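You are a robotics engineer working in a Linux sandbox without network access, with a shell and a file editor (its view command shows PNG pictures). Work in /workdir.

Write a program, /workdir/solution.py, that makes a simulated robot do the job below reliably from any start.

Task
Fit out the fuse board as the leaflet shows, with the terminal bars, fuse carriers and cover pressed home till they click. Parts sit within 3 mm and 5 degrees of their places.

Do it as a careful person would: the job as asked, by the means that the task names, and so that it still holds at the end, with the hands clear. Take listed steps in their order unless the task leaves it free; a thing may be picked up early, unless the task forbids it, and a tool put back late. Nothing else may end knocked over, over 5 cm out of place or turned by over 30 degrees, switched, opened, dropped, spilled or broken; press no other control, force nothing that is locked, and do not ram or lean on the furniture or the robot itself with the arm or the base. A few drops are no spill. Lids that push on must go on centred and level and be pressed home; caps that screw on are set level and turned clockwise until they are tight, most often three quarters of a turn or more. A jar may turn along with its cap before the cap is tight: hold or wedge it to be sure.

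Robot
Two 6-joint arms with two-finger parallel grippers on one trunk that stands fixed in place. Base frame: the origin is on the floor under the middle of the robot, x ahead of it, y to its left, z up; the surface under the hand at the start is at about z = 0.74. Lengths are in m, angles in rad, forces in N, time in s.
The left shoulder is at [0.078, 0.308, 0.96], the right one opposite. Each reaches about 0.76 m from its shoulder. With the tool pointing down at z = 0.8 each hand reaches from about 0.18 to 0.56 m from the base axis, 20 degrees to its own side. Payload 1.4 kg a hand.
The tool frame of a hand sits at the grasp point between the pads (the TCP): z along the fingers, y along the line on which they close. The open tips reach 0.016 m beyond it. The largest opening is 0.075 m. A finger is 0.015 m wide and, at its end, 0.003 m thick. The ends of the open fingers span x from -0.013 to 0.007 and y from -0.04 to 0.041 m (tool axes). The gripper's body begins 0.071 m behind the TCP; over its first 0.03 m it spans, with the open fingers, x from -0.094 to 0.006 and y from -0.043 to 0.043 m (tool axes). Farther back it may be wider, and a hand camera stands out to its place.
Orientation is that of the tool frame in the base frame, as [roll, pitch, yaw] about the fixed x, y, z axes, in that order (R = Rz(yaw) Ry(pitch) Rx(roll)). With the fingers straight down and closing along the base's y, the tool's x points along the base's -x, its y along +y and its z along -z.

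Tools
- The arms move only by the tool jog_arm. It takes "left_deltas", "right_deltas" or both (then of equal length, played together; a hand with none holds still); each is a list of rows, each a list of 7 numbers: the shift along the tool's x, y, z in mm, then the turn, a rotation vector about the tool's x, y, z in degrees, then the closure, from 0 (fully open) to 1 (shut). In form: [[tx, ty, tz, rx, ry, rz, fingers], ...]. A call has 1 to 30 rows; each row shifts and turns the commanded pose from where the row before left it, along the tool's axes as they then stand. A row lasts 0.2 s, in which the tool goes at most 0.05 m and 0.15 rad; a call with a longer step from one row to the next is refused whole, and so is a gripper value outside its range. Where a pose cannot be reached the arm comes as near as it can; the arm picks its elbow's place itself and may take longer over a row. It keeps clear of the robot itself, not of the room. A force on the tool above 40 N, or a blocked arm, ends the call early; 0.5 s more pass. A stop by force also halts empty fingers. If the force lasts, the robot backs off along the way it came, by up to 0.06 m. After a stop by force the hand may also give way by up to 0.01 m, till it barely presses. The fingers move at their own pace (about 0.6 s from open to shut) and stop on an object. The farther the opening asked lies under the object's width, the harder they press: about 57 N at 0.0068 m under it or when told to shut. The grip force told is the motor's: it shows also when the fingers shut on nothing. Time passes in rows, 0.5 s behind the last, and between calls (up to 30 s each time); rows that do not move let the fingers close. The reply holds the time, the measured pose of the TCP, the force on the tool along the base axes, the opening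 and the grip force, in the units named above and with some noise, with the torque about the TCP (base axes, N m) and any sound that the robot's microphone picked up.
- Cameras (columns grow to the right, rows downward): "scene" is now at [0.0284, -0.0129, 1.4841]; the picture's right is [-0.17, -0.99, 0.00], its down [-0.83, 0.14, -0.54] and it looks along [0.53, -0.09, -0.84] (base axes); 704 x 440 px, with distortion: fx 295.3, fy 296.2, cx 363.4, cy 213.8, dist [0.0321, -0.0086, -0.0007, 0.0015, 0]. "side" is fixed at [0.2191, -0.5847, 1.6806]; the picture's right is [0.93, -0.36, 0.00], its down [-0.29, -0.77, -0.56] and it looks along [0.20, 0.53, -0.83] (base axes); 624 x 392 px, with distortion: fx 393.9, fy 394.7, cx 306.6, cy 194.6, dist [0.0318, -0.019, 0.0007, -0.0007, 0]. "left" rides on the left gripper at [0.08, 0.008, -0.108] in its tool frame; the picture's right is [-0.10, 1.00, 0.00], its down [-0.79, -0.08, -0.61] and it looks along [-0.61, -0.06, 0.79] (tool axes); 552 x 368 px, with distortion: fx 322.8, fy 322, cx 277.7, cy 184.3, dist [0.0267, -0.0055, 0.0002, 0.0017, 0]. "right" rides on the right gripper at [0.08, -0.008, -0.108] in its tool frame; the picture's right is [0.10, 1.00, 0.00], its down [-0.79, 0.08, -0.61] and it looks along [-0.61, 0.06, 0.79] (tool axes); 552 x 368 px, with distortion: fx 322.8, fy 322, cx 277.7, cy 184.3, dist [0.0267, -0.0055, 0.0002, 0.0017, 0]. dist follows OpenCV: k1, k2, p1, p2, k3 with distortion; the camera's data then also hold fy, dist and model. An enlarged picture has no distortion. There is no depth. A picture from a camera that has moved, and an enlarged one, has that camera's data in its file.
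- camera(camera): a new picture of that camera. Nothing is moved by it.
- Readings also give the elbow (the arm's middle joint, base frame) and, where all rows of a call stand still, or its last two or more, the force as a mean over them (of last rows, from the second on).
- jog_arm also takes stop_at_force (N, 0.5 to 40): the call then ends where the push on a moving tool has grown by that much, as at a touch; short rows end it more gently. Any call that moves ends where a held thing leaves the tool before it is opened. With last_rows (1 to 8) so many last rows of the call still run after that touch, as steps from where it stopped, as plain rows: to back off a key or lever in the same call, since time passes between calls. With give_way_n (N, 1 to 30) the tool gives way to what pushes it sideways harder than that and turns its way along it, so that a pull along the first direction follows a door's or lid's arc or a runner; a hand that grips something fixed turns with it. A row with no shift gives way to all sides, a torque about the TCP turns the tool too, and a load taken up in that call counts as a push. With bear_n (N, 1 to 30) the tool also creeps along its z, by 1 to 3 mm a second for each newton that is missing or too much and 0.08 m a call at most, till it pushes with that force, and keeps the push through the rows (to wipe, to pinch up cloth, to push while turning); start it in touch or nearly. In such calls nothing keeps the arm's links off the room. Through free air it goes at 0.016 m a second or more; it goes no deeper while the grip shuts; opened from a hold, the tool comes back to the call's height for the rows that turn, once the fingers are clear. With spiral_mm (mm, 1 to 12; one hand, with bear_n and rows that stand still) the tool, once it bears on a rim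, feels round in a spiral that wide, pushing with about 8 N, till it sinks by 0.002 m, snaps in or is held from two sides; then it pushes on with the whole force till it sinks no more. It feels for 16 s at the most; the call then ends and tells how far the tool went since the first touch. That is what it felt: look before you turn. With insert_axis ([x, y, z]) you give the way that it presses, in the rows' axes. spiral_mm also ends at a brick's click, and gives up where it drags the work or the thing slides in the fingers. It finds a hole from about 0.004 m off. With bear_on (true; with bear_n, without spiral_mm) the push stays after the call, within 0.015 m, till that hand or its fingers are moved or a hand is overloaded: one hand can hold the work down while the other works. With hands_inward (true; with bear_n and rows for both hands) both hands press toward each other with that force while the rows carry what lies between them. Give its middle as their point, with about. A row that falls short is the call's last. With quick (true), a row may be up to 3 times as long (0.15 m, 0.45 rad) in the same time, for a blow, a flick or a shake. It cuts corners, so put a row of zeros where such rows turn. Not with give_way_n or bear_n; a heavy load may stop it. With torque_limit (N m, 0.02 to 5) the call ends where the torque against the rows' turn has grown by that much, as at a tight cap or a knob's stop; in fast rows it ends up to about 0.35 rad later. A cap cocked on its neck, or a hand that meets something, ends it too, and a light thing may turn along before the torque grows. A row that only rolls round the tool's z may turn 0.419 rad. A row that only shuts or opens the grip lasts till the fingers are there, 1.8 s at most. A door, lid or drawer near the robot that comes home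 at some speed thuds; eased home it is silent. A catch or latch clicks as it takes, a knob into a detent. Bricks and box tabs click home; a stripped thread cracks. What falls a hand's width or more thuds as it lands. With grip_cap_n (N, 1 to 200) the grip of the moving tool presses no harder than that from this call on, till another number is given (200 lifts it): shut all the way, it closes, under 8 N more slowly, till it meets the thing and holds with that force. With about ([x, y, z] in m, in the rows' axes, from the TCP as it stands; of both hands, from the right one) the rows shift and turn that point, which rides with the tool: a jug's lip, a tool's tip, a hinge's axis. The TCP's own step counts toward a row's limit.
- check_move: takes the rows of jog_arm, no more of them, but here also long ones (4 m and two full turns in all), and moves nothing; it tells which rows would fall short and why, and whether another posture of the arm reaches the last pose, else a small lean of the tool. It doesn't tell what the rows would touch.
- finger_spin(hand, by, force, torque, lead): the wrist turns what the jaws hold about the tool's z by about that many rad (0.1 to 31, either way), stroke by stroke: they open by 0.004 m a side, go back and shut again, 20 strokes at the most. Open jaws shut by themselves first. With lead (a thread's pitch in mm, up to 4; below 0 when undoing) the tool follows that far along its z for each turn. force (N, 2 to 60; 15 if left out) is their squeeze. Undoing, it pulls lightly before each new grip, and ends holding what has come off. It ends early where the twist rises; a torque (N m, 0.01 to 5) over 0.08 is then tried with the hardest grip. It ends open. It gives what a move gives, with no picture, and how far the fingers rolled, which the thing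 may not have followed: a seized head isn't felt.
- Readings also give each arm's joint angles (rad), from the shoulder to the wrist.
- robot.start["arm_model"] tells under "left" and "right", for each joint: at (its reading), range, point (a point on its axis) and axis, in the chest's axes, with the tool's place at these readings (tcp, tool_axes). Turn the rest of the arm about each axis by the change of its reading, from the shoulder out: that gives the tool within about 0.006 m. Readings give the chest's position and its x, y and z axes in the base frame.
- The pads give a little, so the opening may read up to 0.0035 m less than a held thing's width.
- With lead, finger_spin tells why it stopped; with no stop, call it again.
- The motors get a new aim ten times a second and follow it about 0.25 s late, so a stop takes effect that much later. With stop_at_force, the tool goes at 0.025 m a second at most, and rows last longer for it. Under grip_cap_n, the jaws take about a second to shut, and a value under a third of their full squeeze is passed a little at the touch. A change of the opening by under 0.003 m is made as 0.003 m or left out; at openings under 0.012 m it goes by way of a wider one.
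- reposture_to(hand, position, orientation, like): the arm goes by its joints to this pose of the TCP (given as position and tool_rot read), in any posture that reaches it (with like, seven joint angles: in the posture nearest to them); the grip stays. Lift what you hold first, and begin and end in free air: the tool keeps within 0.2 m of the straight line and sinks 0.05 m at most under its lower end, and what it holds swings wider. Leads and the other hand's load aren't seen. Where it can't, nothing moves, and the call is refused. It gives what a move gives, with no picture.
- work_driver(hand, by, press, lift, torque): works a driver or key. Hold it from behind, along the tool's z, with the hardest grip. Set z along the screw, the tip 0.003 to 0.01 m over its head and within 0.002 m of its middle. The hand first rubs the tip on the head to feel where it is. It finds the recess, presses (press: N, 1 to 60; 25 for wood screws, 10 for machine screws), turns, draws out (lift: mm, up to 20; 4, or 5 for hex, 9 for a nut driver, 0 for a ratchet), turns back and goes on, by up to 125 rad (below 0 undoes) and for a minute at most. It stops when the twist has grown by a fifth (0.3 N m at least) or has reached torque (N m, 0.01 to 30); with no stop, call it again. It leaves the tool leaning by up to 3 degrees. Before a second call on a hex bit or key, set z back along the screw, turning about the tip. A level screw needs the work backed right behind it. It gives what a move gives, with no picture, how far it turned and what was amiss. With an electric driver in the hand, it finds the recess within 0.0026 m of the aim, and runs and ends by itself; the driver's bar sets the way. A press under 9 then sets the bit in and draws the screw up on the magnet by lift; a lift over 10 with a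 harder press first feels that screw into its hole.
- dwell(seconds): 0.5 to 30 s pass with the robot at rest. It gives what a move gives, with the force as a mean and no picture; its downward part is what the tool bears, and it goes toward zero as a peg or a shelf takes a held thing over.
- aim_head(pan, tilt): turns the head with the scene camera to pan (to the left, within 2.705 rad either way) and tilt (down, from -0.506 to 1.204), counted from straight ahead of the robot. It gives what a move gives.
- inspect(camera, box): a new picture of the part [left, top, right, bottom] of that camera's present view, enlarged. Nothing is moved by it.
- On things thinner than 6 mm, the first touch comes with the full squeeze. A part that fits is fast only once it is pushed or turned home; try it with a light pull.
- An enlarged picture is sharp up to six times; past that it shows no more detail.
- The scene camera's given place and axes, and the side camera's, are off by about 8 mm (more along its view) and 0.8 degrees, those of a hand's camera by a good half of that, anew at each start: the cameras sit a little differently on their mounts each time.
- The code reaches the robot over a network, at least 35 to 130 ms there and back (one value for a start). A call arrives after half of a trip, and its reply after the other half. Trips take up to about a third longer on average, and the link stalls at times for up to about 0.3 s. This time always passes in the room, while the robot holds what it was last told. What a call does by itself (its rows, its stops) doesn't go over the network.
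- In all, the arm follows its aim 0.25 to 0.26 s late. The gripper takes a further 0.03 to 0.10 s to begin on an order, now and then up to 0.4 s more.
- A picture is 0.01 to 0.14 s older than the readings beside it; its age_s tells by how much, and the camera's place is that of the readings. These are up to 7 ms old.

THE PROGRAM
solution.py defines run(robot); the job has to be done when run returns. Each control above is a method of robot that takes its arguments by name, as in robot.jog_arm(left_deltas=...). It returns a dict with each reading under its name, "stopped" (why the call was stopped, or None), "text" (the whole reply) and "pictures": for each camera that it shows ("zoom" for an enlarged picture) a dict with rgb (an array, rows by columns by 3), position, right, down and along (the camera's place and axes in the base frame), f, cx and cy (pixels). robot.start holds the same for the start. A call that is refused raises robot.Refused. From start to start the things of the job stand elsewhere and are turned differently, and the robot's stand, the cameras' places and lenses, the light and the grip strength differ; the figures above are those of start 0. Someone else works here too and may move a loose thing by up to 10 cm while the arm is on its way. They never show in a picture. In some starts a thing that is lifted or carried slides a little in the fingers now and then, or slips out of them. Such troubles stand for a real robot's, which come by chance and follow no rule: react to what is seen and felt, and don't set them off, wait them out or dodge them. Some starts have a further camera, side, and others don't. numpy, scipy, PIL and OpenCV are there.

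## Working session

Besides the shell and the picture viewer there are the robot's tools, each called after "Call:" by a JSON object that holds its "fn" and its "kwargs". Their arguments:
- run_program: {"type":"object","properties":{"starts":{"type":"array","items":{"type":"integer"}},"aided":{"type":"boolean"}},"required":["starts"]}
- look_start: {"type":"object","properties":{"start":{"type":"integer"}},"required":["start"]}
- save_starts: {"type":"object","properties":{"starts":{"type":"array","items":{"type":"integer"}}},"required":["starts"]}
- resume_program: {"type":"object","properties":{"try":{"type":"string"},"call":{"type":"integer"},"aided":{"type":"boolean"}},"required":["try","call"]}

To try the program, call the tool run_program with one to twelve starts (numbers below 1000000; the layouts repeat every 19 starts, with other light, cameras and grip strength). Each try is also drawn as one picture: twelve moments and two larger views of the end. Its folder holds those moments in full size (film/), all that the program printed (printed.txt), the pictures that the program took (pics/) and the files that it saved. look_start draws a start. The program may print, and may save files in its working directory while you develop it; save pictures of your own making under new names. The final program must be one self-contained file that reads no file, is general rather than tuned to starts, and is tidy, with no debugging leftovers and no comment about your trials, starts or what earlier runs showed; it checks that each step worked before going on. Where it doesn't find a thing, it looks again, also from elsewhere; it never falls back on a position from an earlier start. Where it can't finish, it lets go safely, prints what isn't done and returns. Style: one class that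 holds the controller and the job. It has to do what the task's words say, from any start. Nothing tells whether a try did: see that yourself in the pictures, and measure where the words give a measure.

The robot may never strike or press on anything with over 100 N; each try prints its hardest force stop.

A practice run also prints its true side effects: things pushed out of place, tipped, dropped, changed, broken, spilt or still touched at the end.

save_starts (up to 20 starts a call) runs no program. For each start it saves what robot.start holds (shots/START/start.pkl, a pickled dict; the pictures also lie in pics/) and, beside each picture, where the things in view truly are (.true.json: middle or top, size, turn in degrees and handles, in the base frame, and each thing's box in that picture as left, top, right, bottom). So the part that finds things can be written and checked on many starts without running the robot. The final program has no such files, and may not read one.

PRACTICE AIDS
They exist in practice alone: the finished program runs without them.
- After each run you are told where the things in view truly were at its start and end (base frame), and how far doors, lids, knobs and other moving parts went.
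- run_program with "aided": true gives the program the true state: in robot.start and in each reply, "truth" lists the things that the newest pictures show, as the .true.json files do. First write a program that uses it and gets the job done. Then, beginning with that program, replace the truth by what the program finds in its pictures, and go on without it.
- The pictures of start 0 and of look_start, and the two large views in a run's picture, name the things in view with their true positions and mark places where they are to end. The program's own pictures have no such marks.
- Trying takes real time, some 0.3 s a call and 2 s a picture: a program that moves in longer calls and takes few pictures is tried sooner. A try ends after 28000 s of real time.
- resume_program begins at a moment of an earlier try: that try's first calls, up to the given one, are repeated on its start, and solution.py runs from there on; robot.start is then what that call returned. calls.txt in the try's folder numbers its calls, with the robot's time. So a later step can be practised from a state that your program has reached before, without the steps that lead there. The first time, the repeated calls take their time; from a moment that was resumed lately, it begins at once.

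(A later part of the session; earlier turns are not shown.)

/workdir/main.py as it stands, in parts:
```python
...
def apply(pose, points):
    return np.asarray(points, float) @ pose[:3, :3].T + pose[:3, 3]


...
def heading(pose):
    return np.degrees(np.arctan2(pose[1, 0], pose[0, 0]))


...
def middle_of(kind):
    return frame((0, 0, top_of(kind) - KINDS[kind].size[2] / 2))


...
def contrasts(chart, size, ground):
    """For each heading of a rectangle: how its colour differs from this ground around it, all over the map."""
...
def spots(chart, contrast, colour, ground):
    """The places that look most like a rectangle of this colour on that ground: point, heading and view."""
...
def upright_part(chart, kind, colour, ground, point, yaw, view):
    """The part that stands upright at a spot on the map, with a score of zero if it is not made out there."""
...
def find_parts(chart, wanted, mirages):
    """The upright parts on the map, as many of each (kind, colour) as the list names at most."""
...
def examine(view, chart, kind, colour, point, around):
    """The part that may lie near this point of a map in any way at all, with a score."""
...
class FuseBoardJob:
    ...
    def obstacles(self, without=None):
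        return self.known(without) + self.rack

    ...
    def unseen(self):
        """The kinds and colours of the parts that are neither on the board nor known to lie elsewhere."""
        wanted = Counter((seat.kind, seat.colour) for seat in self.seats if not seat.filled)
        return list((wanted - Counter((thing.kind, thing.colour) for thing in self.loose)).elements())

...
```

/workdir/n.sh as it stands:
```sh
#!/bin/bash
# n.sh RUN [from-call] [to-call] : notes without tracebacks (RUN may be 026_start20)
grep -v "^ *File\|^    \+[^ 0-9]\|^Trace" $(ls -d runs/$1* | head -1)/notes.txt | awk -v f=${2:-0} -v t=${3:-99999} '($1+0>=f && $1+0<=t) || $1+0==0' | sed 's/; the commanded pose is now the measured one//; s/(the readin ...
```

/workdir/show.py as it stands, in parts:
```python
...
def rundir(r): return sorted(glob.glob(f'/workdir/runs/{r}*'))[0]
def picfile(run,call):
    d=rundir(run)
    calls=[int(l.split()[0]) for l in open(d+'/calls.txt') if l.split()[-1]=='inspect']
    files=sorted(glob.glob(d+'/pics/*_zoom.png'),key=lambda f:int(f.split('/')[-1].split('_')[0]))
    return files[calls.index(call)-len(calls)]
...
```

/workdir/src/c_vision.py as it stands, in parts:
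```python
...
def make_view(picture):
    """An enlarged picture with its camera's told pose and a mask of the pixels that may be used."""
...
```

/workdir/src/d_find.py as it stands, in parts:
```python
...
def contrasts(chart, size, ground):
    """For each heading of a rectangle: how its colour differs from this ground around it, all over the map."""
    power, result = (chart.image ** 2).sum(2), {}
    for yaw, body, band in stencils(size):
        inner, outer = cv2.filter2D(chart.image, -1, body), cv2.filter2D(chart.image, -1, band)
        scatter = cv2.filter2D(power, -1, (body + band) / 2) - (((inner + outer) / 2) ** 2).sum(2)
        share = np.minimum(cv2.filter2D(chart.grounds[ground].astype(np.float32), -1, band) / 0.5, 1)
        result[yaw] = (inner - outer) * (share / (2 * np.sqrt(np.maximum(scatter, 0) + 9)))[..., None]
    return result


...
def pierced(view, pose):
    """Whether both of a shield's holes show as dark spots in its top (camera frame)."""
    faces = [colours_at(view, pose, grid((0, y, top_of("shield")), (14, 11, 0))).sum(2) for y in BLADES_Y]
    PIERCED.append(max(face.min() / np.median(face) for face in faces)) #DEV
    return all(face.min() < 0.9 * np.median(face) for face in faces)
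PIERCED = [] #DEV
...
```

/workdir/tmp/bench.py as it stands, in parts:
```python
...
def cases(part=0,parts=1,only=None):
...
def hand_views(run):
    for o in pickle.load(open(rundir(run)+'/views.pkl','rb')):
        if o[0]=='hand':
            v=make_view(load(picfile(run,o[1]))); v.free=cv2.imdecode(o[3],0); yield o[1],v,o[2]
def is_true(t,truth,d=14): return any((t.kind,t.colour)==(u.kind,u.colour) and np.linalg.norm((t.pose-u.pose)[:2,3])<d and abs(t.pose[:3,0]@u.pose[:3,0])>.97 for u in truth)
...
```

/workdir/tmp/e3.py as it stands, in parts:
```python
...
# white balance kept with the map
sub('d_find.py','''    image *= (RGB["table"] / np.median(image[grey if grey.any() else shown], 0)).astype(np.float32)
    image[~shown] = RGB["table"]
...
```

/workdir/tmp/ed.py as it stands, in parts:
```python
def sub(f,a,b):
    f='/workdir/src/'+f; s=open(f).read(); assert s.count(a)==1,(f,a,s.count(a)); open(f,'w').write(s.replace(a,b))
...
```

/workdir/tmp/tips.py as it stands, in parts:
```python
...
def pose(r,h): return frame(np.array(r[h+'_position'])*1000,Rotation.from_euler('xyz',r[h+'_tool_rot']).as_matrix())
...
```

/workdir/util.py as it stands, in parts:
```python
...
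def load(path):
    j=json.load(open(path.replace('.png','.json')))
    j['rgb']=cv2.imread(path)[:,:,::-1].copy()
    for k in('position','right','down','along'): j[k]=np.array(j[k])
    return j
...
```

```bash
cd /workdir/tmp; export OMP_NUM_THREADS=1 OPENBLAS_NUM_THREADS=1; cat > t_d.py <<'E'
from bench import *
for run,job,truth,views in cases(0,1,['050_start18']):
    chart=job.chart(views,job.head)
    cv2.imwrite('/workdir/tmp/a.png',np.hstack([cv2.resize(np.clip(chart.rgb[::-1,::-1,::-1],0,255).astype(np.uint8)[300:],None,fx=2,fy=2)[:440],views[0].rgb[...,::-1].astype(np.uint8)[:440]]))
    contrast=contrasts(chart,(20,46),'wood')
    for spot in spots(chart,contrast,'red','wood'):
        t=upright_part(chart,'carrier','red','wood',*spot); print(spot[:2],t.pose[:2,3],heading(t.pose),t.score)
    print([(t.colour,t.pose[:2,3],round(t.score,2)) for t in find_parts(chart,[p for p in job.unseen() if p[0]=='carrier'],[])])
E
python3 t_d.py; ../n.sh 050_start18 2>/dev/null; cd ..; ./n.sh 050_start18 | head -30
```

```text
(array([ 460., -228.,  748.]), 96) [ 446.65 -222.19] 96.59825841817289 1.2118465879867817
(array([ 554., -378.,  748.]), 72) [ 532.12 -365.41] 76.46238129946435 0.0
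(array([ 488., -226.,  748.]), 96) [ 471.63 -218.51] 99.9453236307772 0.0
(array([ 432., -228.,  748.]), 84) [ 419.07 -220.39] 81.47173077221234 0.0
(array([ 508., -276.,  748.]), 12) [ 489.24 -267.01] 10.068348506082115 0.0
(array([ 526., -378.,  748.]), 84) [ 507.93 -365.6 ] 80.14812311740702 0.6869148356573922
[('blue', array([ 538.1 , -316.68]), np.float64(1.35)), ('blue', array([ 458.48, -325.16]), np.float64(1.35)), ('white', array([ 453.62, -273.91]), np.float64(1.34)), ('white', array([ 533.1 , -265.57]), np.float64(1.33)), ('green', array([ 464.17, -376.47]), np.float64(1.3)), ('red', array([ 446.65, -222.19]), np.float64(1.21)), ('yellow', array([ 527.02, -213.56]), np.float64(0.97))]
   8     6 eye [2.8 -5.3 -2.9 0.2 0.0 -0.2] 0.08
  17    16 eye [-4.2 -1.2 3.3 -0.1 -0.0 0.1] 0.04
  20    20 rough board 0.81 0.54
  21    20 leaflet 0.66 [745.0 35.5 740.2] -91.41
  24    30 board 0.93 0.77 [-2.2 8.0 -8.2 -1.5 -2.5 2.7] [0.2 0.4 0.4 0.1 0.1 0.0]
  26    33 board 0.85 0.68 [-1.5 1.2 -0.0 -0.2 -0.2 -0.2] [0.2 0.4 0.3 0.1 0.1 0.1]
  28    38 board 0.90 0.75 [0.6 -1.0 -0.0 -0.1 0.4 0.1] [0.4 0.4 0.3 0.2 0.2 0.1]
  33    53 board 0.87 0.82 [-2.6 15.2 -9.3 -1.4 -3.3 -1.3] [0.2 0.3 0.3 0.1 0.1 0.0]
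  35    56 board 0.88 0.66 [-0.4 -2.6 1.5 0.3 0.1 -0.1] [0.1 0.4 0.3 0.1 0.1 0.1]
  37    62 board 0.84 0.85 [0.0 0.1 1.3 0.1 -0.1 -0.1] [0.4 0.4 0.3 0.2 0.2 0.1]
  42    70 stock 18 [('carrier', 'red')]
  42    70 survey 18
  45    90 stock 19 []
  46    93 checkpoint
  81   139 cpu 22.93 MB 343.34
```

View /workdir/tmp/a.png

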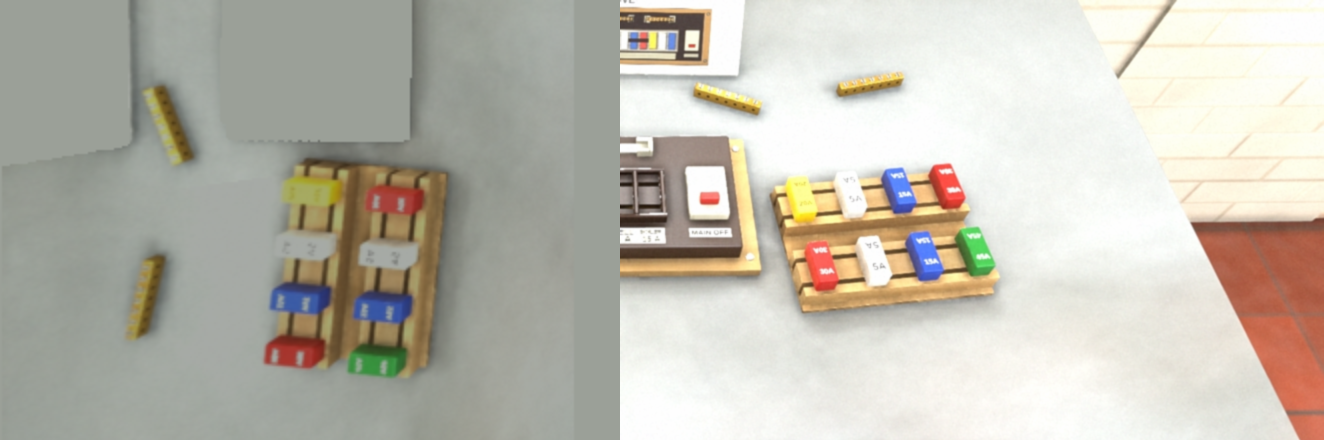

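```bash
cd /workdir/tmp; export OMP_NUM_THREADS=1 OPENBLAS_NUM_THREADS=1; cat > e4.py <<'E'
from ed import *
sub('d_find.py','-1, band) / 0.5, 1)','-1, band) / 0.3, 1)')
sub('d_find.py','face.min() < 0.9 *','face.min() < 0.85 *')
E
python3 e4.py; cd ..; python3 build.py; cd tmp; cat > t_find1.py <<'E'
from bench import *
import time
t0=time.time(); true={}
for run,job,truth,views in cases(int(sys.argv[1]),int(sys.argv[2]),sys.argv[3:]):
    chart=job.chart(views,job.head)
    found=find_parts(chart,job.unseen(),[])
    bad=[(t.kind,t.colour,t.pose[:2,3].round(),round(t.score,2)) for t in found if not is_true(t,truth) and (t.kind,t.colour)!=('carrier','red')]
    miss=[(t.kind,t.colour,t.pose[:2,3].round()) for t in truth if not is_true(t,found) and (t.kind,t.colour)!=('carrier','red')]
    if bad or miss or len(found)<19: print(run,len(found),'BAD',bad,'MISS',miss,flush=True)
    for t in found: true.setdefault((t.kind,t.colour),[]).append(t.score)
print({k[1]+k[0][0]:np.sort(v)[:2] for k,v in true.items()})
print(time.time()-t0)
E
(timeout 570 python3 t_find1.py 0 2 > f0.txt 2>&1 &) ; timeout 570 python3 t_find1.py 1 2 > f1.txt 2>&1; sleep 5; cat f0.txt f1.txt | cut -c1-600
```

```text
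{'blues': array([1.12, 1.15]), 'whites': array([1.11, 1.15]), 'reds': array([1.26, 1.29]), 'brownc': array([1.19, 1.29]), 'yellows': array([1.17, 1.18]), 'greens': array([1.1 , 1.16]), 'bluec': array([1.18, 1.19]), 'redc': array([1.06, 1.07]), 'yellowc': array([1.07, 1.07]), 'whitec': array([1.16, 1.17]), 'brassb': array([1.02, 1.07]), 'greenc': array([1.1 , 1.12])}
526.4819502830505
{'yellows': array([1.16, 1.23]), 'reds': array([1.15, 1.27]), 'brownc': array([1.2, 1.3]), 'bluec': array([1.18, 1.2 ]), 'blues': array([1.14, 1.14]), 'greens': array([0.99, 1.1 ]), 'whites': array([1.07, 1.12]), 'redc': array([1.12, 1.12]), 'whitec': array([1.14, 1.15]), 'greenc': array([1.18, 1.19]), 'brassb': array([1.03, 1.08]), 'yellowc': array([0.98, 1.01])}
522.4833252429962
```

```bash
cd /workdir/tmp; export OMP_NUM_THREADS=1 OPENBLAS_NUM_THREADS=1; cat > t_h.py <<'E'
from bench import *
for run,job,truth,views in cases(int(sys.argv[1]),2,['050_']):
    wanted=job.unseen(); hit=set(); bad=[]
    for n,v,cam in hand_views(run):
        for t in find_parts(job.chart([v],cam),wanted,[]):
            k=[i for i,u in enumerate(truth) if is_true(t,[u],16)]
            if k: hit|=set(k)
            else: bad.append((n,t.kind,t.colour,t.pose[:2,3].round().tolist(),round(float(t.score),2)))
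    print(run,'unseen',[(t.kind,t.colour,t.pose[:2,3].round().tolist()) for i,t in enumerate(truth) if i not in hit],'BAD',bad,flush=True)
E
cat > t_c.py <<'E'
from bench import *
main.note=lambda *a: NOTES.append(a); NOTES=[]
for run,job,truth,views in cases(0,1,['050_']):
    chart=job.chart(views,job.head); o=[]
    for c in pickle.load(open(rundir(run)+'/views.pkl','rb')):
        if c[0]=='close':
            v=make_view(load(picfile(run,c[1]))); p=apply(c[4],middle_of(c[2])[:3,3]); eye=job.head[:3,3]; p=p+(eye-p)*(760-p[2])/(eye-p)[2]
            t=examine(v,chart,c[2],c[3],p,job.rack); o.append(f'{c[2][0]} {NOTES[-1][4]:.2f}>{t.score:.2f} t{np.degrees(np.arccos(t.pose[2,2])):.0f} d{np.linalg.norm((t.pose-c[4])[:3,3]):.0f}')
    print(run,chart.balance,' | '.join(o),flush=True)
    if '123' in run:
        for n,p in ((76,(347.1,18,760)),(77,(449.7,-331.6,760)),(78,(435.9,-390.9,760)),(171,(449.4,51.4,760))):
            t=examine(make_view(load(picfile('048_start123',n))),chart,'bar','brass',np.array(p),job.obstacles()); print('   ',n,f'{NOTES[-1][4]:.2f}>{t.score:.2f}')
E
(timeout 570 python3 t_h.py 0 > f0.txt 2>&1 &) ; (timeout 570 python3 t_h.py 1; python3 t_c.py) > f1.txt 2>&1; sleep 5; cat f0.txt f1.txt | cut -c1-1200
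```

```text
Still running in the background as job /tmp/bash_jobs.1000/570e92e18d66 (pid 16394).
```

```bash
cd /workdir; ls; cat /tmp/bash_jobs.1000/570e92e18d66/rc; cat tmp/f0.txt | tail -60; echo ------; cat tmp/f1.txt | tail -80
```

```text
build.py
devbase.py
exp.py
kin.py
main.py
n.sh
pics
resume.py
runs
shots
show.py
solution.py
src
start0
tmp
util.py
vis.py
visdev.py
0
050_start123 unseen [] BAD [(52, 'carrier', 'red', [410.0, -275.0], 1.01), (52, 'carrier', 'white', [472.0, -336.0], 0.98), (52, 'carrier', 'yellow', [461.0, -355.0], 0.92), (52, 'cover', 'brown', [653.0, -392.0], 0.85), (54, 'shield', 'white', [700.0, -244.0], 1.19), (54, 'carrier', 'yellow', [455.0, -406.0], 0.78), (56, 'shield', 'white', [701.0, -247.0], 1.1), (56, 'cover', 'brown', [659.0, -341.0], 0.99), (56, 'carrier', 'blue', [608.0, -175.0], 0.73), (58, 'cover', 'brown', [478.0, -196.0], 1.17), (67, 'shield', 'blue', [452.0, 313.0], 0.89), (67, 'shield', 'blue', [424.0, 306.0], 0.7), (74, 'cover', 'brown', [678.0, 151.0], 1.01), (76, 'cover', 'brown', [438.0, 134.0], 0.94)]
050_start58 unseen [] BAD [(53, 'shield', 'white', [396.0, -297.0], 1.18), (53, 'carrier', 'white', [489.0, -368.0], 0.96), (53, 'bar', 'brass', [629.0, -263.0], 0.91), (53, 'cover', 'brown', [712.0, -338.0], 0.86), (56, 'shield', 'red', [495.0, -413.0], 1.12), (56, 'cover', 'brown', [718.0, -316.0], 0.96), (59, 'cover', 'brown', [593.0, -188.0], 1.3), (62, 'cover', 'brown', [452.0, -172.0], 1.06), (77, 'cover', 'brown', [489.0, 189.0], 1.21)]
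------
050_start110 unseen [] BAD [(54, 'shield', 'white', [443.0, -255.0], 1.09), (54, 'carrier', 'white', [467.0, -298.0], 1.04), (54, 'shield', 'white', [358.0, -207.0], 0.94), (54, 'cover', 'brown', [454.0, -409.0], 0.92), (54, 'carrier', 'red', [426.0, -241.0], 0.79), (57, 'shield', 'white', [362.0, -218.0], 1.02), (57, 'cover', 'brown', [562.0, -337.0], 0.86), (59, 'shield', 'blue', [340.0, -283.0], 1.21), (59, 'carrier', 'white', [431.0, -333.0], 1.2), (59, 'cover', 'brown', [575.0, -223.0], 1.14), (59, 'shield', 'white', [363.0, -230.0], 1.0), (61, 'shield', 'yellow', [478.0, -233.0], 1.19), (61, 'cover', 'brown', [592.0, -172.0], 0.98), (72, 'shield', 'blue', [572.0, 222.0], 0.98), (72, 'carrier', 'white', [759.0, 275.0], 0.9), (74, 'cover', 'brown', [577.0, 208.0], 0.95), (76, 'cover', 'brown', [489.0, 191.0], 1.14)]
050_start18 unseen [] BAD [(54, 'shield', 'white', [443.0, -246.0], 1.18), (54, 'bar', 'brass', [452.0, -275.0], 0.91), (54, 'cover', 'brown', [434.0, -262.0], 0.79), (54, 'carrier', 'white', [706.0, -357.0], 0.77), (54, 'carrier', 'red', [550.0, -379.0], 0.71), (57, 'carrier', 'red', [541.0, -374.0], 1.23), (57, 'shield', 'blue', [539.0, -305.0], 1.04), (57, 'shield', 'white', [742.0, -152.0], 0.94), (57, 'carrier', 'white', [535.0, -320.0], 0.9), (57, 'cover', 'brown', [665.0, -363.0], 0.86), (59, 'cover', 'brown', [578.0, -207.0], 1.23), (59, 'shield', 'white', [745.0, -150.0], 1.13), (59, 'carrier', 'yellow', [460.0, -303.0], 0.72), (61, 'cover', 'brown', [455.0, -112.0], 0.94), (61, 'shield', 'blue', [730.0, -126.0], 0.82), (61, 'carrier', 'blue', [693.0, -170.0], 0.75), (61, 'carrier', 'blue', [499.0, -193.0], 0.71), (63, 'cover', 'brown', [448.0, -159.0], 0.99), (74, 'cover', 'brown', [602.0, 191.0], 1.13), (76, 'cover', 'brown', [691.0, 120.0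], 0.95), (76, 'shield', 'yellow', [500.0, 184.0], 0.72), (78, 'cover', 'brown', [630.0, -75.0], 0.84)]
050_start80 unseen [('cover', 'brown', [779.0, 261.0]), ('carrier', 'red', [440.0, -247.0])] BAD [(52, 'shield', 'white', [455.0, -279.0], 1.23), (52, 'carrier', 'red', [544.0, -417.0], 1.11), (52, 'shield', 'white', [720.0, -284.0], 1.1), (55, 'shield', 'white', [724.0, -281.0], 1.14), (55, 'carrier', 'red', [540.0, -415.0], 1.08), (55, 'cover', 'brown', [459.0, -184.0], 0.86), (55, 'carrier', 'yellow', [541.0, -335.0], 0.76), (57, 'cover', 'brown', [678.0, -288.0], 1.1), (59, 'shield', 'yellow', [558.0, -253.0], 1.19), (59, 'cover', 'brown', [460.0, -115.0], 1.0), (59, 'carrier', 'blue', [672.0, -211.0], 0.87), (68, 'cover', 'brown', [770.0, 283.0], 1.1), (70, 'cover', 'brown', [711.0, 321.0], 0.95), (72, 'cover', 'brown', [603.0, 142.0], 1.19), (74, 'cover', 'brown', [457.0, 129.0], 0.83)]
050_start110 [0.93 0.99 1.08] c 0.51>0.91 t0 d3 | c 0.46>0.75 t0 d3 | b 0.71>1.10 t0 d1 | b 0.75>1.21 t0 d0 | s 0.17>0.18 t139 d31 | s 0.16>0.17 t90 d18
050_start123 [0.83 1.03 1.14] s 0.38>0.55 t180 d14 | s 0.40>0.69 t0 d1 | c 0.48>0.90 t0 d3 | c 0.53>0.91 t0 d3 | b 0.72>1.23 t0 d1 | b 0.72>1.23 t0 d1
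    76 0.65>1.02
    77 0.38>0.16
    78 0.41>0.19
    171 0.53>0.31
050_start18 [0.99 1.02 0.99] c 0.40>0.79 t0 d3 | c 0.33>0.68 t0 d3 | s 0.24>0.42 t180 d14 | s 0.29>0.48 t180 d14 | b 0.72>1.16 t0 d1 | b 0.70>1.15 t0 d1
050_start58 [0.99 1.03 0.97] s 0.32>0.49 t180 d14 | c 0.38>0.83 t0 d4 | s 0.34>0.53 t180 d14 | c 0.41>0.88 t0 d3 | b 0.72>1.22 t0 d1 | b 0.73>1.19 t0 d1
050_start80 [0.85 1.01 1.14] s 0.30>0.46 t180 d14 | s 0.38>0.45 t0 d1 | c 0.49>0.91 t0 d3 | c 0.58>1.02 t0 d3 | b 0.72>1.11 t0 d1 | b 0.72>1.21 t0 d2
```

```bash
cd /workdir; wc -l src/*.py; cat src/a_head.py src/b_models.py
```

```text
   100 src/a_head.py
   159 src/b_models.py
   280 src/c_vision.py
   149 src/d_find.py
   147 src/d_gone.py
    62 src/dev.py
   218 src/e_arm.py
   780 src/f_job.py
  1895 total
"""Fits out the fuse board: terminal bars, shields, fuse carriers and cover, in the leaflet's order.

The head camera finds the board and the loose parts. The hand cameras then fit box models of
the board and the parts to their pictures, which guides each grip and each insertion and
teaches the program how far the soft arms are from their readings.
Lengths are in mm and poses are 4x4 matrices, in the base frame unless said otherwise.
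"""
from collections import Counter
from contextlib import suppress
from functools import cache
from itertools import product
from types import SimpleNamespace as Record

import cv2
import numpy as np
from scipy.optimize import least_squares
from scipy.spatial.transform import Rotation

TABLE_Z = 740.0


# ---------------------------------------------------------------- poses

def turn(vector):
    return cv2.Rodrigues(np.array(vector, float))[0]


def frame(position=(0, 0, 0), axes=None):
    pose = np.eye(4)
    pose[:3, 3] = position
    if axes is not None:
        pose[:3, :3] = axes
    return pose


def spin(x=0.0, y=0.0, z=0.0):
    """A pure turn by a rotation vector in degrees."""
    return frame(axes=turn(np.radians([x, y, z])))


QUARTER_TURNS = np.array([frame(axes=axes.round()) for axes in Rotation.create_group("O").as_matrix()])


def raised(pose, height):
    return frame((0, 0, height)) @ pose


def inverse(pose):
    return frame(-pose[:3, :3].T @ pose[:3, 3], pose[:3, :3].T)


def apply(pose, points):
    return np.asarray(points, float) @ pose[:3, :3].T + pose[:3, 3]


def step(twist):
    return frame(twist[:3], turn(twist[3:]))


def between(a, b):
    """The shift and the rotation vector that lead from pose a to pose b, in a's axes."""
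    axes = a[:3, :3].T
    return np.r_[axes @ (b[:3, 3] - a[:3, 3]), Rotation.from_matrix(axes @ b[:3, :3]).as_rotvec()]


def spread(shift, degrees):
    """Covariance of a pose from its standard deviations."""
    return np.diag(np.r_[np.broadcast_to(shift, 3), np.radians(np.broadcast_to(degrees, 3))] ** 2)


def carried(cov, pose):
    """The covariance of a frame with this pose, expressed in the frame that the pose is given in."""
    adjoint = np.kron(np.eye(2), pose[:3, :3])
    adjoint[:3, 3:] = np.cross(pose[:3, 3], pose[:3, :3].T).T
    return adjoint @ cov @ adjoint.T


def heading(pose):
    return np.degrees(np.arctan2(pose[1, 0], pose[0, 0]))


def lie_of(pose):
    """The least quarter turn that brings a pose's z nearest to upright."""
    return max(QUARTER_TURNS, key=lambda lie: pose[2, :3] @ lie[:3, 2] + 1e-3 * np.trace(lie))


def levelled(pose, height=None):
    """A pose with the same heading but lying flat, at the same or a given height."""
    lie = lie_of(pose)
    return frame((*pose[:2, 3], pose[2, 3] if height is None else height)) @ spin(z=heading(pose @ lie)) @ lie.T


def both_ways(angles):
    return (0, *(sign * angle for angle in angles for sign in (-1, 1)))


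def cheapest(plans):
    return min(filter(None, plans), key=lambda plan: plan.cost, default=None)


# ---------------------------------------------------------------- what the things look like

RGB = dict(table=(155, 160, 152), wood=(185, 145, 85), housing=(75, 58, 52), frame=(45, 30, 25),
           cream=(225, 220, 185), paper=(240, 238, 215), brass=(205, 160, 55), brown=(75, 45, 35),
           green=(40, 130, 50), red=(190, 35, 30), white=(235, 235, 225), blue=(40, 60, 170),
           yellow=(225, 190, 30), clear=(125, 138, 132), steel=(170, 165, 160))
WAY_COLOURS = ("green", "red", "white", "blue", "red", "yellow", "white", "blue")

# The board's frame: x to the right, y away from the robot, z up from the table.
WAYS_X, WAYS_Y, WAY_PITCH, WAYS_TOP = -30.0, -12.6, 28.0, 45.9
CLIPS_X, CLIPS_Y, CLIPS_TOP = (-90.0, 30.0), 52.3, 45.5
HOUSING_TOP, POCKET_FLOOR = 35.5, 41.0

# A part's frame stands under the middle of its body, and the fingers close along its x.
# size: the body (the cover's handle), which begins at the height `base`; below: how far it
# reaches under its frame; weight: in N; tip: the fingertips' height in a grip; slants: by how
# much the closing fingers may have to tip and turn it; leans, tilts: how the hand may lean and
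# the part be tilted while it is fitted; entry: the height over its seat at which it clears all
# rims; caught: the height under which it has surely entered; firm: that under which it may be
# let go; pushes: in N, while it is held; release: how far the fingers open beside it in its
# seat; press: the height and the opening at which the fingertips press it home.
KINDS = dict(
    bar=Record(size=(10.0, 80.0, 14.0), base=0.0, below=0.0, radius=0.3, weight=0.8, tip=5.0,
               slants=((8, 0), (14, 0), (20, 0), (0, 20), (8, 20), (14, 20), (0, 35), (0, 50)),
               leans=(-35, -10), tilts=(2, 4, 6, 8, 10, 12),
               entry=7.0, caught=5.3, firm=5.3, pushes=(), release=10, press=(14.5, 0)),
    shield=Record(size=(22.0, 52.0, 14.0), base=0.0, below=0.0, radius=0.0, weight=0.1, tip=6.5,
                  slants=((0, 15), (0, 30)), leans=(-35, 40), tilts=(),
                  entry=7.0, caught=5.3, firm=5.3, pushes=(), release=3, press=(14, 0)),
    carrier=Record(size=(20.0, 46.0, 20.0), base=0.0, below=18.0, radius=1.5, weight=0.2, tip=6.0,
                   slants=(), leans=(-35, 52), tilts=(),
                   entry=18.0, caught=14.0, firm=10.0, pushes=(11, 15, 19, 23), release=6, press=(20, 9)),
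    cover=Record(size=(60.5, 9.5, 16.5), base=45.0, below=0.0, radius=1.0, weight=0.6, tip=48.0,
                 slants=(), leans=(-30, 30), tilts=(),
                 entry=41.5, caught=8.0, firm=7.0, pushes=(9, 14, 19), release=6, press=(45, 75)))
COVER_SIZE = (237.0, 68.0, 45.0)
SCREWS_Y, BLADES_Y = range(-33, 34, 11), (-14, 14)
RACK_TOP = 26.0
LEAFLET_SLOPE = 58.3


def block(x, y, z, size, colour, radius=0.0, weight=1.0):
    """A box that stands on the point x, y, z; its weight tells how much its edges count in a fit."""
    span = [(x - size[0] / 2, x + size[0] / 2), (y - size[1] / 2, y + size[1] / 2), (z, z + size[2])]
    return span, RGB[colour], radius, weight


def solid(blocks, grooves=()):
    """A model made of boxes; grooves are points on dark lines that run along its x."""
    span, colour, radius, weight = (np.array(column, float) for column in zip(*blocks))
    return Record(span=span, colour=colour, radius=radius, weight=weight, grooves=np.reshape(grooves, (-1, 3)))


def corners(model):
    return np.concatenate([model.span[:, (0, 1, 2), sides] for sides in product((0, 1), repeat=3)])


def turned_model(model, lie):
    """A model as it is given in a frame that is turned against its own by quarter turns."""
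    span = np.sort(np.einsum("ji,njk->nik", lie[:3, :3], model.span), 2)
    return Record(**{**vars(model), "span": span, "grooves": model.grooves if lie[2, 2] > 0 else model.grooves[:0]})


def body_model(kind, colour):
    shape = KINDS[kind]
    return solid([block(0, 0, shape.base, shape.size, colour, shape.radius)])


def rack_blocks():
    """The stretch of the rack that a carrier stands in, in the carrier's frame."""
    return [block(0, 0, -RACK_TOP, (64, 53, RACK_TOP - 0.2), "wood", weight=0),
            block(0, 0, -RACK_TOP, (64, 66, 8), "wood", weight=0),
            *(block(0, y, -0.2, (64, 4.5, 0.1), "housing", weight=0) for y in BLADES_Y)]


def part_model(kind, colour, racked=False):
    shape, grooves = KINDS[kind], []
    blocks = [block(0, 0, shape.base, shape.size, colour, shape.radius)]
    if kind == "bar":
        blocks += [block(0, y, shape.size[2], (5.3, 5.3, 1), "steel", weight=0) for y in SCREWS_Y]
        grooves = list(product((-1.5, 0, 1.5), SCREWS_Y, [shape.size[2] + 1.1]))
    if kind == "carrier":
        blocks += [block(0, y, -shape.below, (6, 2, shape.below), "brass") for y in BLADES_Y]
    if kind == "cover":
        blocks.append(block(0, 0, 0, COVER_SIZE, "clear", weight=0))
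    return solid(blocks + rack_blocks() * racked, grooves)


def board_blocks():
    top = HOUSING_TOP
    blocks = [block(0, 0, 0, (360.7, 170.1, 11.3), "wood"),
              block(0, 0, 8, (318.6, 142.7, top - 8), "housing", 2),
              block(WAYS_X, -57.7, top, (224, 18.2, 0.1), "paper"),
              block(128, -54.7, top, (42.3, 10.2, 0.1), "paper"),
              block(128, -9.8, top - 3, (39.9, 60.1, 15.2), "cream", 2),
              block(128, -16, top + 12, (18, 12, 10), "red", 1, 0),
              block(WAYS_X, WAYS_Y, top, (229.2, 59.4, WAYS_TOP - top), "frame", weight=0.3)]
    for x in CLIPS_X:
        blocks.append(block(x, CLIPS_Y, top, (83.4, 11, 2.9), "cream"))
        for end in (-1, 1):
            blocks.append(block(x + end * 43.1, CLIPS_Y, top, (2.8, 19, CLIPS_TOP - top), "cream"))
            blocks += [block(x + end * 34.8, CLIPS_Y + side * 8.1, top, (13.8, 2.8, CLIPS_TOP - top), "cream")
                       for side in (-1, 1)]
    return blocks


def leaflet_blocks():
    """The leaflet lying flat, from the middle of its lower edge, with its largest patches of print."""
    patches = ((100, 44, 146, 68), (-103, 49, 125, 50), (-154, 227, 80, 32), (-60, 122, 300, 36), (115, 207, 170, 42))
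    return [block(0, 150.5, -3, (423, 301, 3), "paper"),
            *(block(x, y, 0, (width, height, 0.1), "housing" if n < 3 else "table", weight=float(n == 0))
              for n, (x, y, width, height) in enumerate(patches))]


def seats():
    """The parts' places on the board, in the leaflet's order and with the numbers of its steps."""
    def seat(number, name, kind, colour, position, yaw=0):
        return Record(step=number, name=name, kind=kind, colour=colour, pose=frame(position) @ spin(z=yaw),
                      filled=False, done=False, pushed=0)
    ways = [(n, colour, WAYS_X + WAY_PITCH * (n - 3.5)) for n, colour in enumerate(WAY_COLOURS)]
    return ([seat(2, f"terminal bar {n + 1}", "bar", "brass", (x, CLIPS_Y, HOUSING_TOP + 2.9), 90)
             for n, x in enumerate(CLIPS_X)]
            + [seat(3 + n // 4, f"{colour} shield of way {n + 1}", "shield", colour, (x, WAYS_Y, POCKET_FLOOR))
               for n, colour, x in ways]
            + [seat(5 + n // 4, f"{colour} carrier of way {n + 1}", "carrier", colour, (x, WAYS_Y, POCKET_FLOOR + 14))
               for n, colour, x in ways]
            + [seat(7, "cover", "cover", "brown", (WAYS_X, WAYS_Y, HOUSING_TOP))])


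def top_of(kind):
    return KINDS[kind].base + KINDS[kind].size[2]


def middle_of(kind):
    return frame((0, 0, top_of(kind) - KINDS[kind].size[2] / 2))


def resting_poses(kind):
    """The six ways in which a part can lie on the table, with its middle over the origin."""
    turns = spin(), spin(x=90), spin(x=-90), spin(y=90), spin(y=-90), spin(y=180)
    poses = [turned @ inverse(middle_of(kind)) for turned in turns]
    return [raised(pose, TABLE_Z - apply(pose, corners(part_model(kind, "white")))[:, 2].min()) for pose in poses]


def turns_left(kind, pose):
    """The quarter turns that stand a part upright. Only a carrier is tall enough to be turned about its length."""
    across, _, upward = lie_of(pose)[:3, 2]
    return int(1 - upward + abs(across) * (kind != "carrier"))


# The hand in its tool frame. A finger is two convex pieces, with y counted from its pad.
FINGER = (np.array([(6, 0, 15.5), (6, 3, 15.5), (-6, 0, 15.5), (-6, 3, 15.5),
                    (6, 0, -12), (6, 8, -12), (-33, 0, -12)]),
          np.array([(6, 0, -12), (6, 8, -12), (-33, 0, -12),
                    (9, 25, -58), (9, 25, -75), (-80, -1, -60), (6, 0, -75)]))
APEX = np.array([6, 1.67, 15.5])
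FULL_OPENING = 75.0
```

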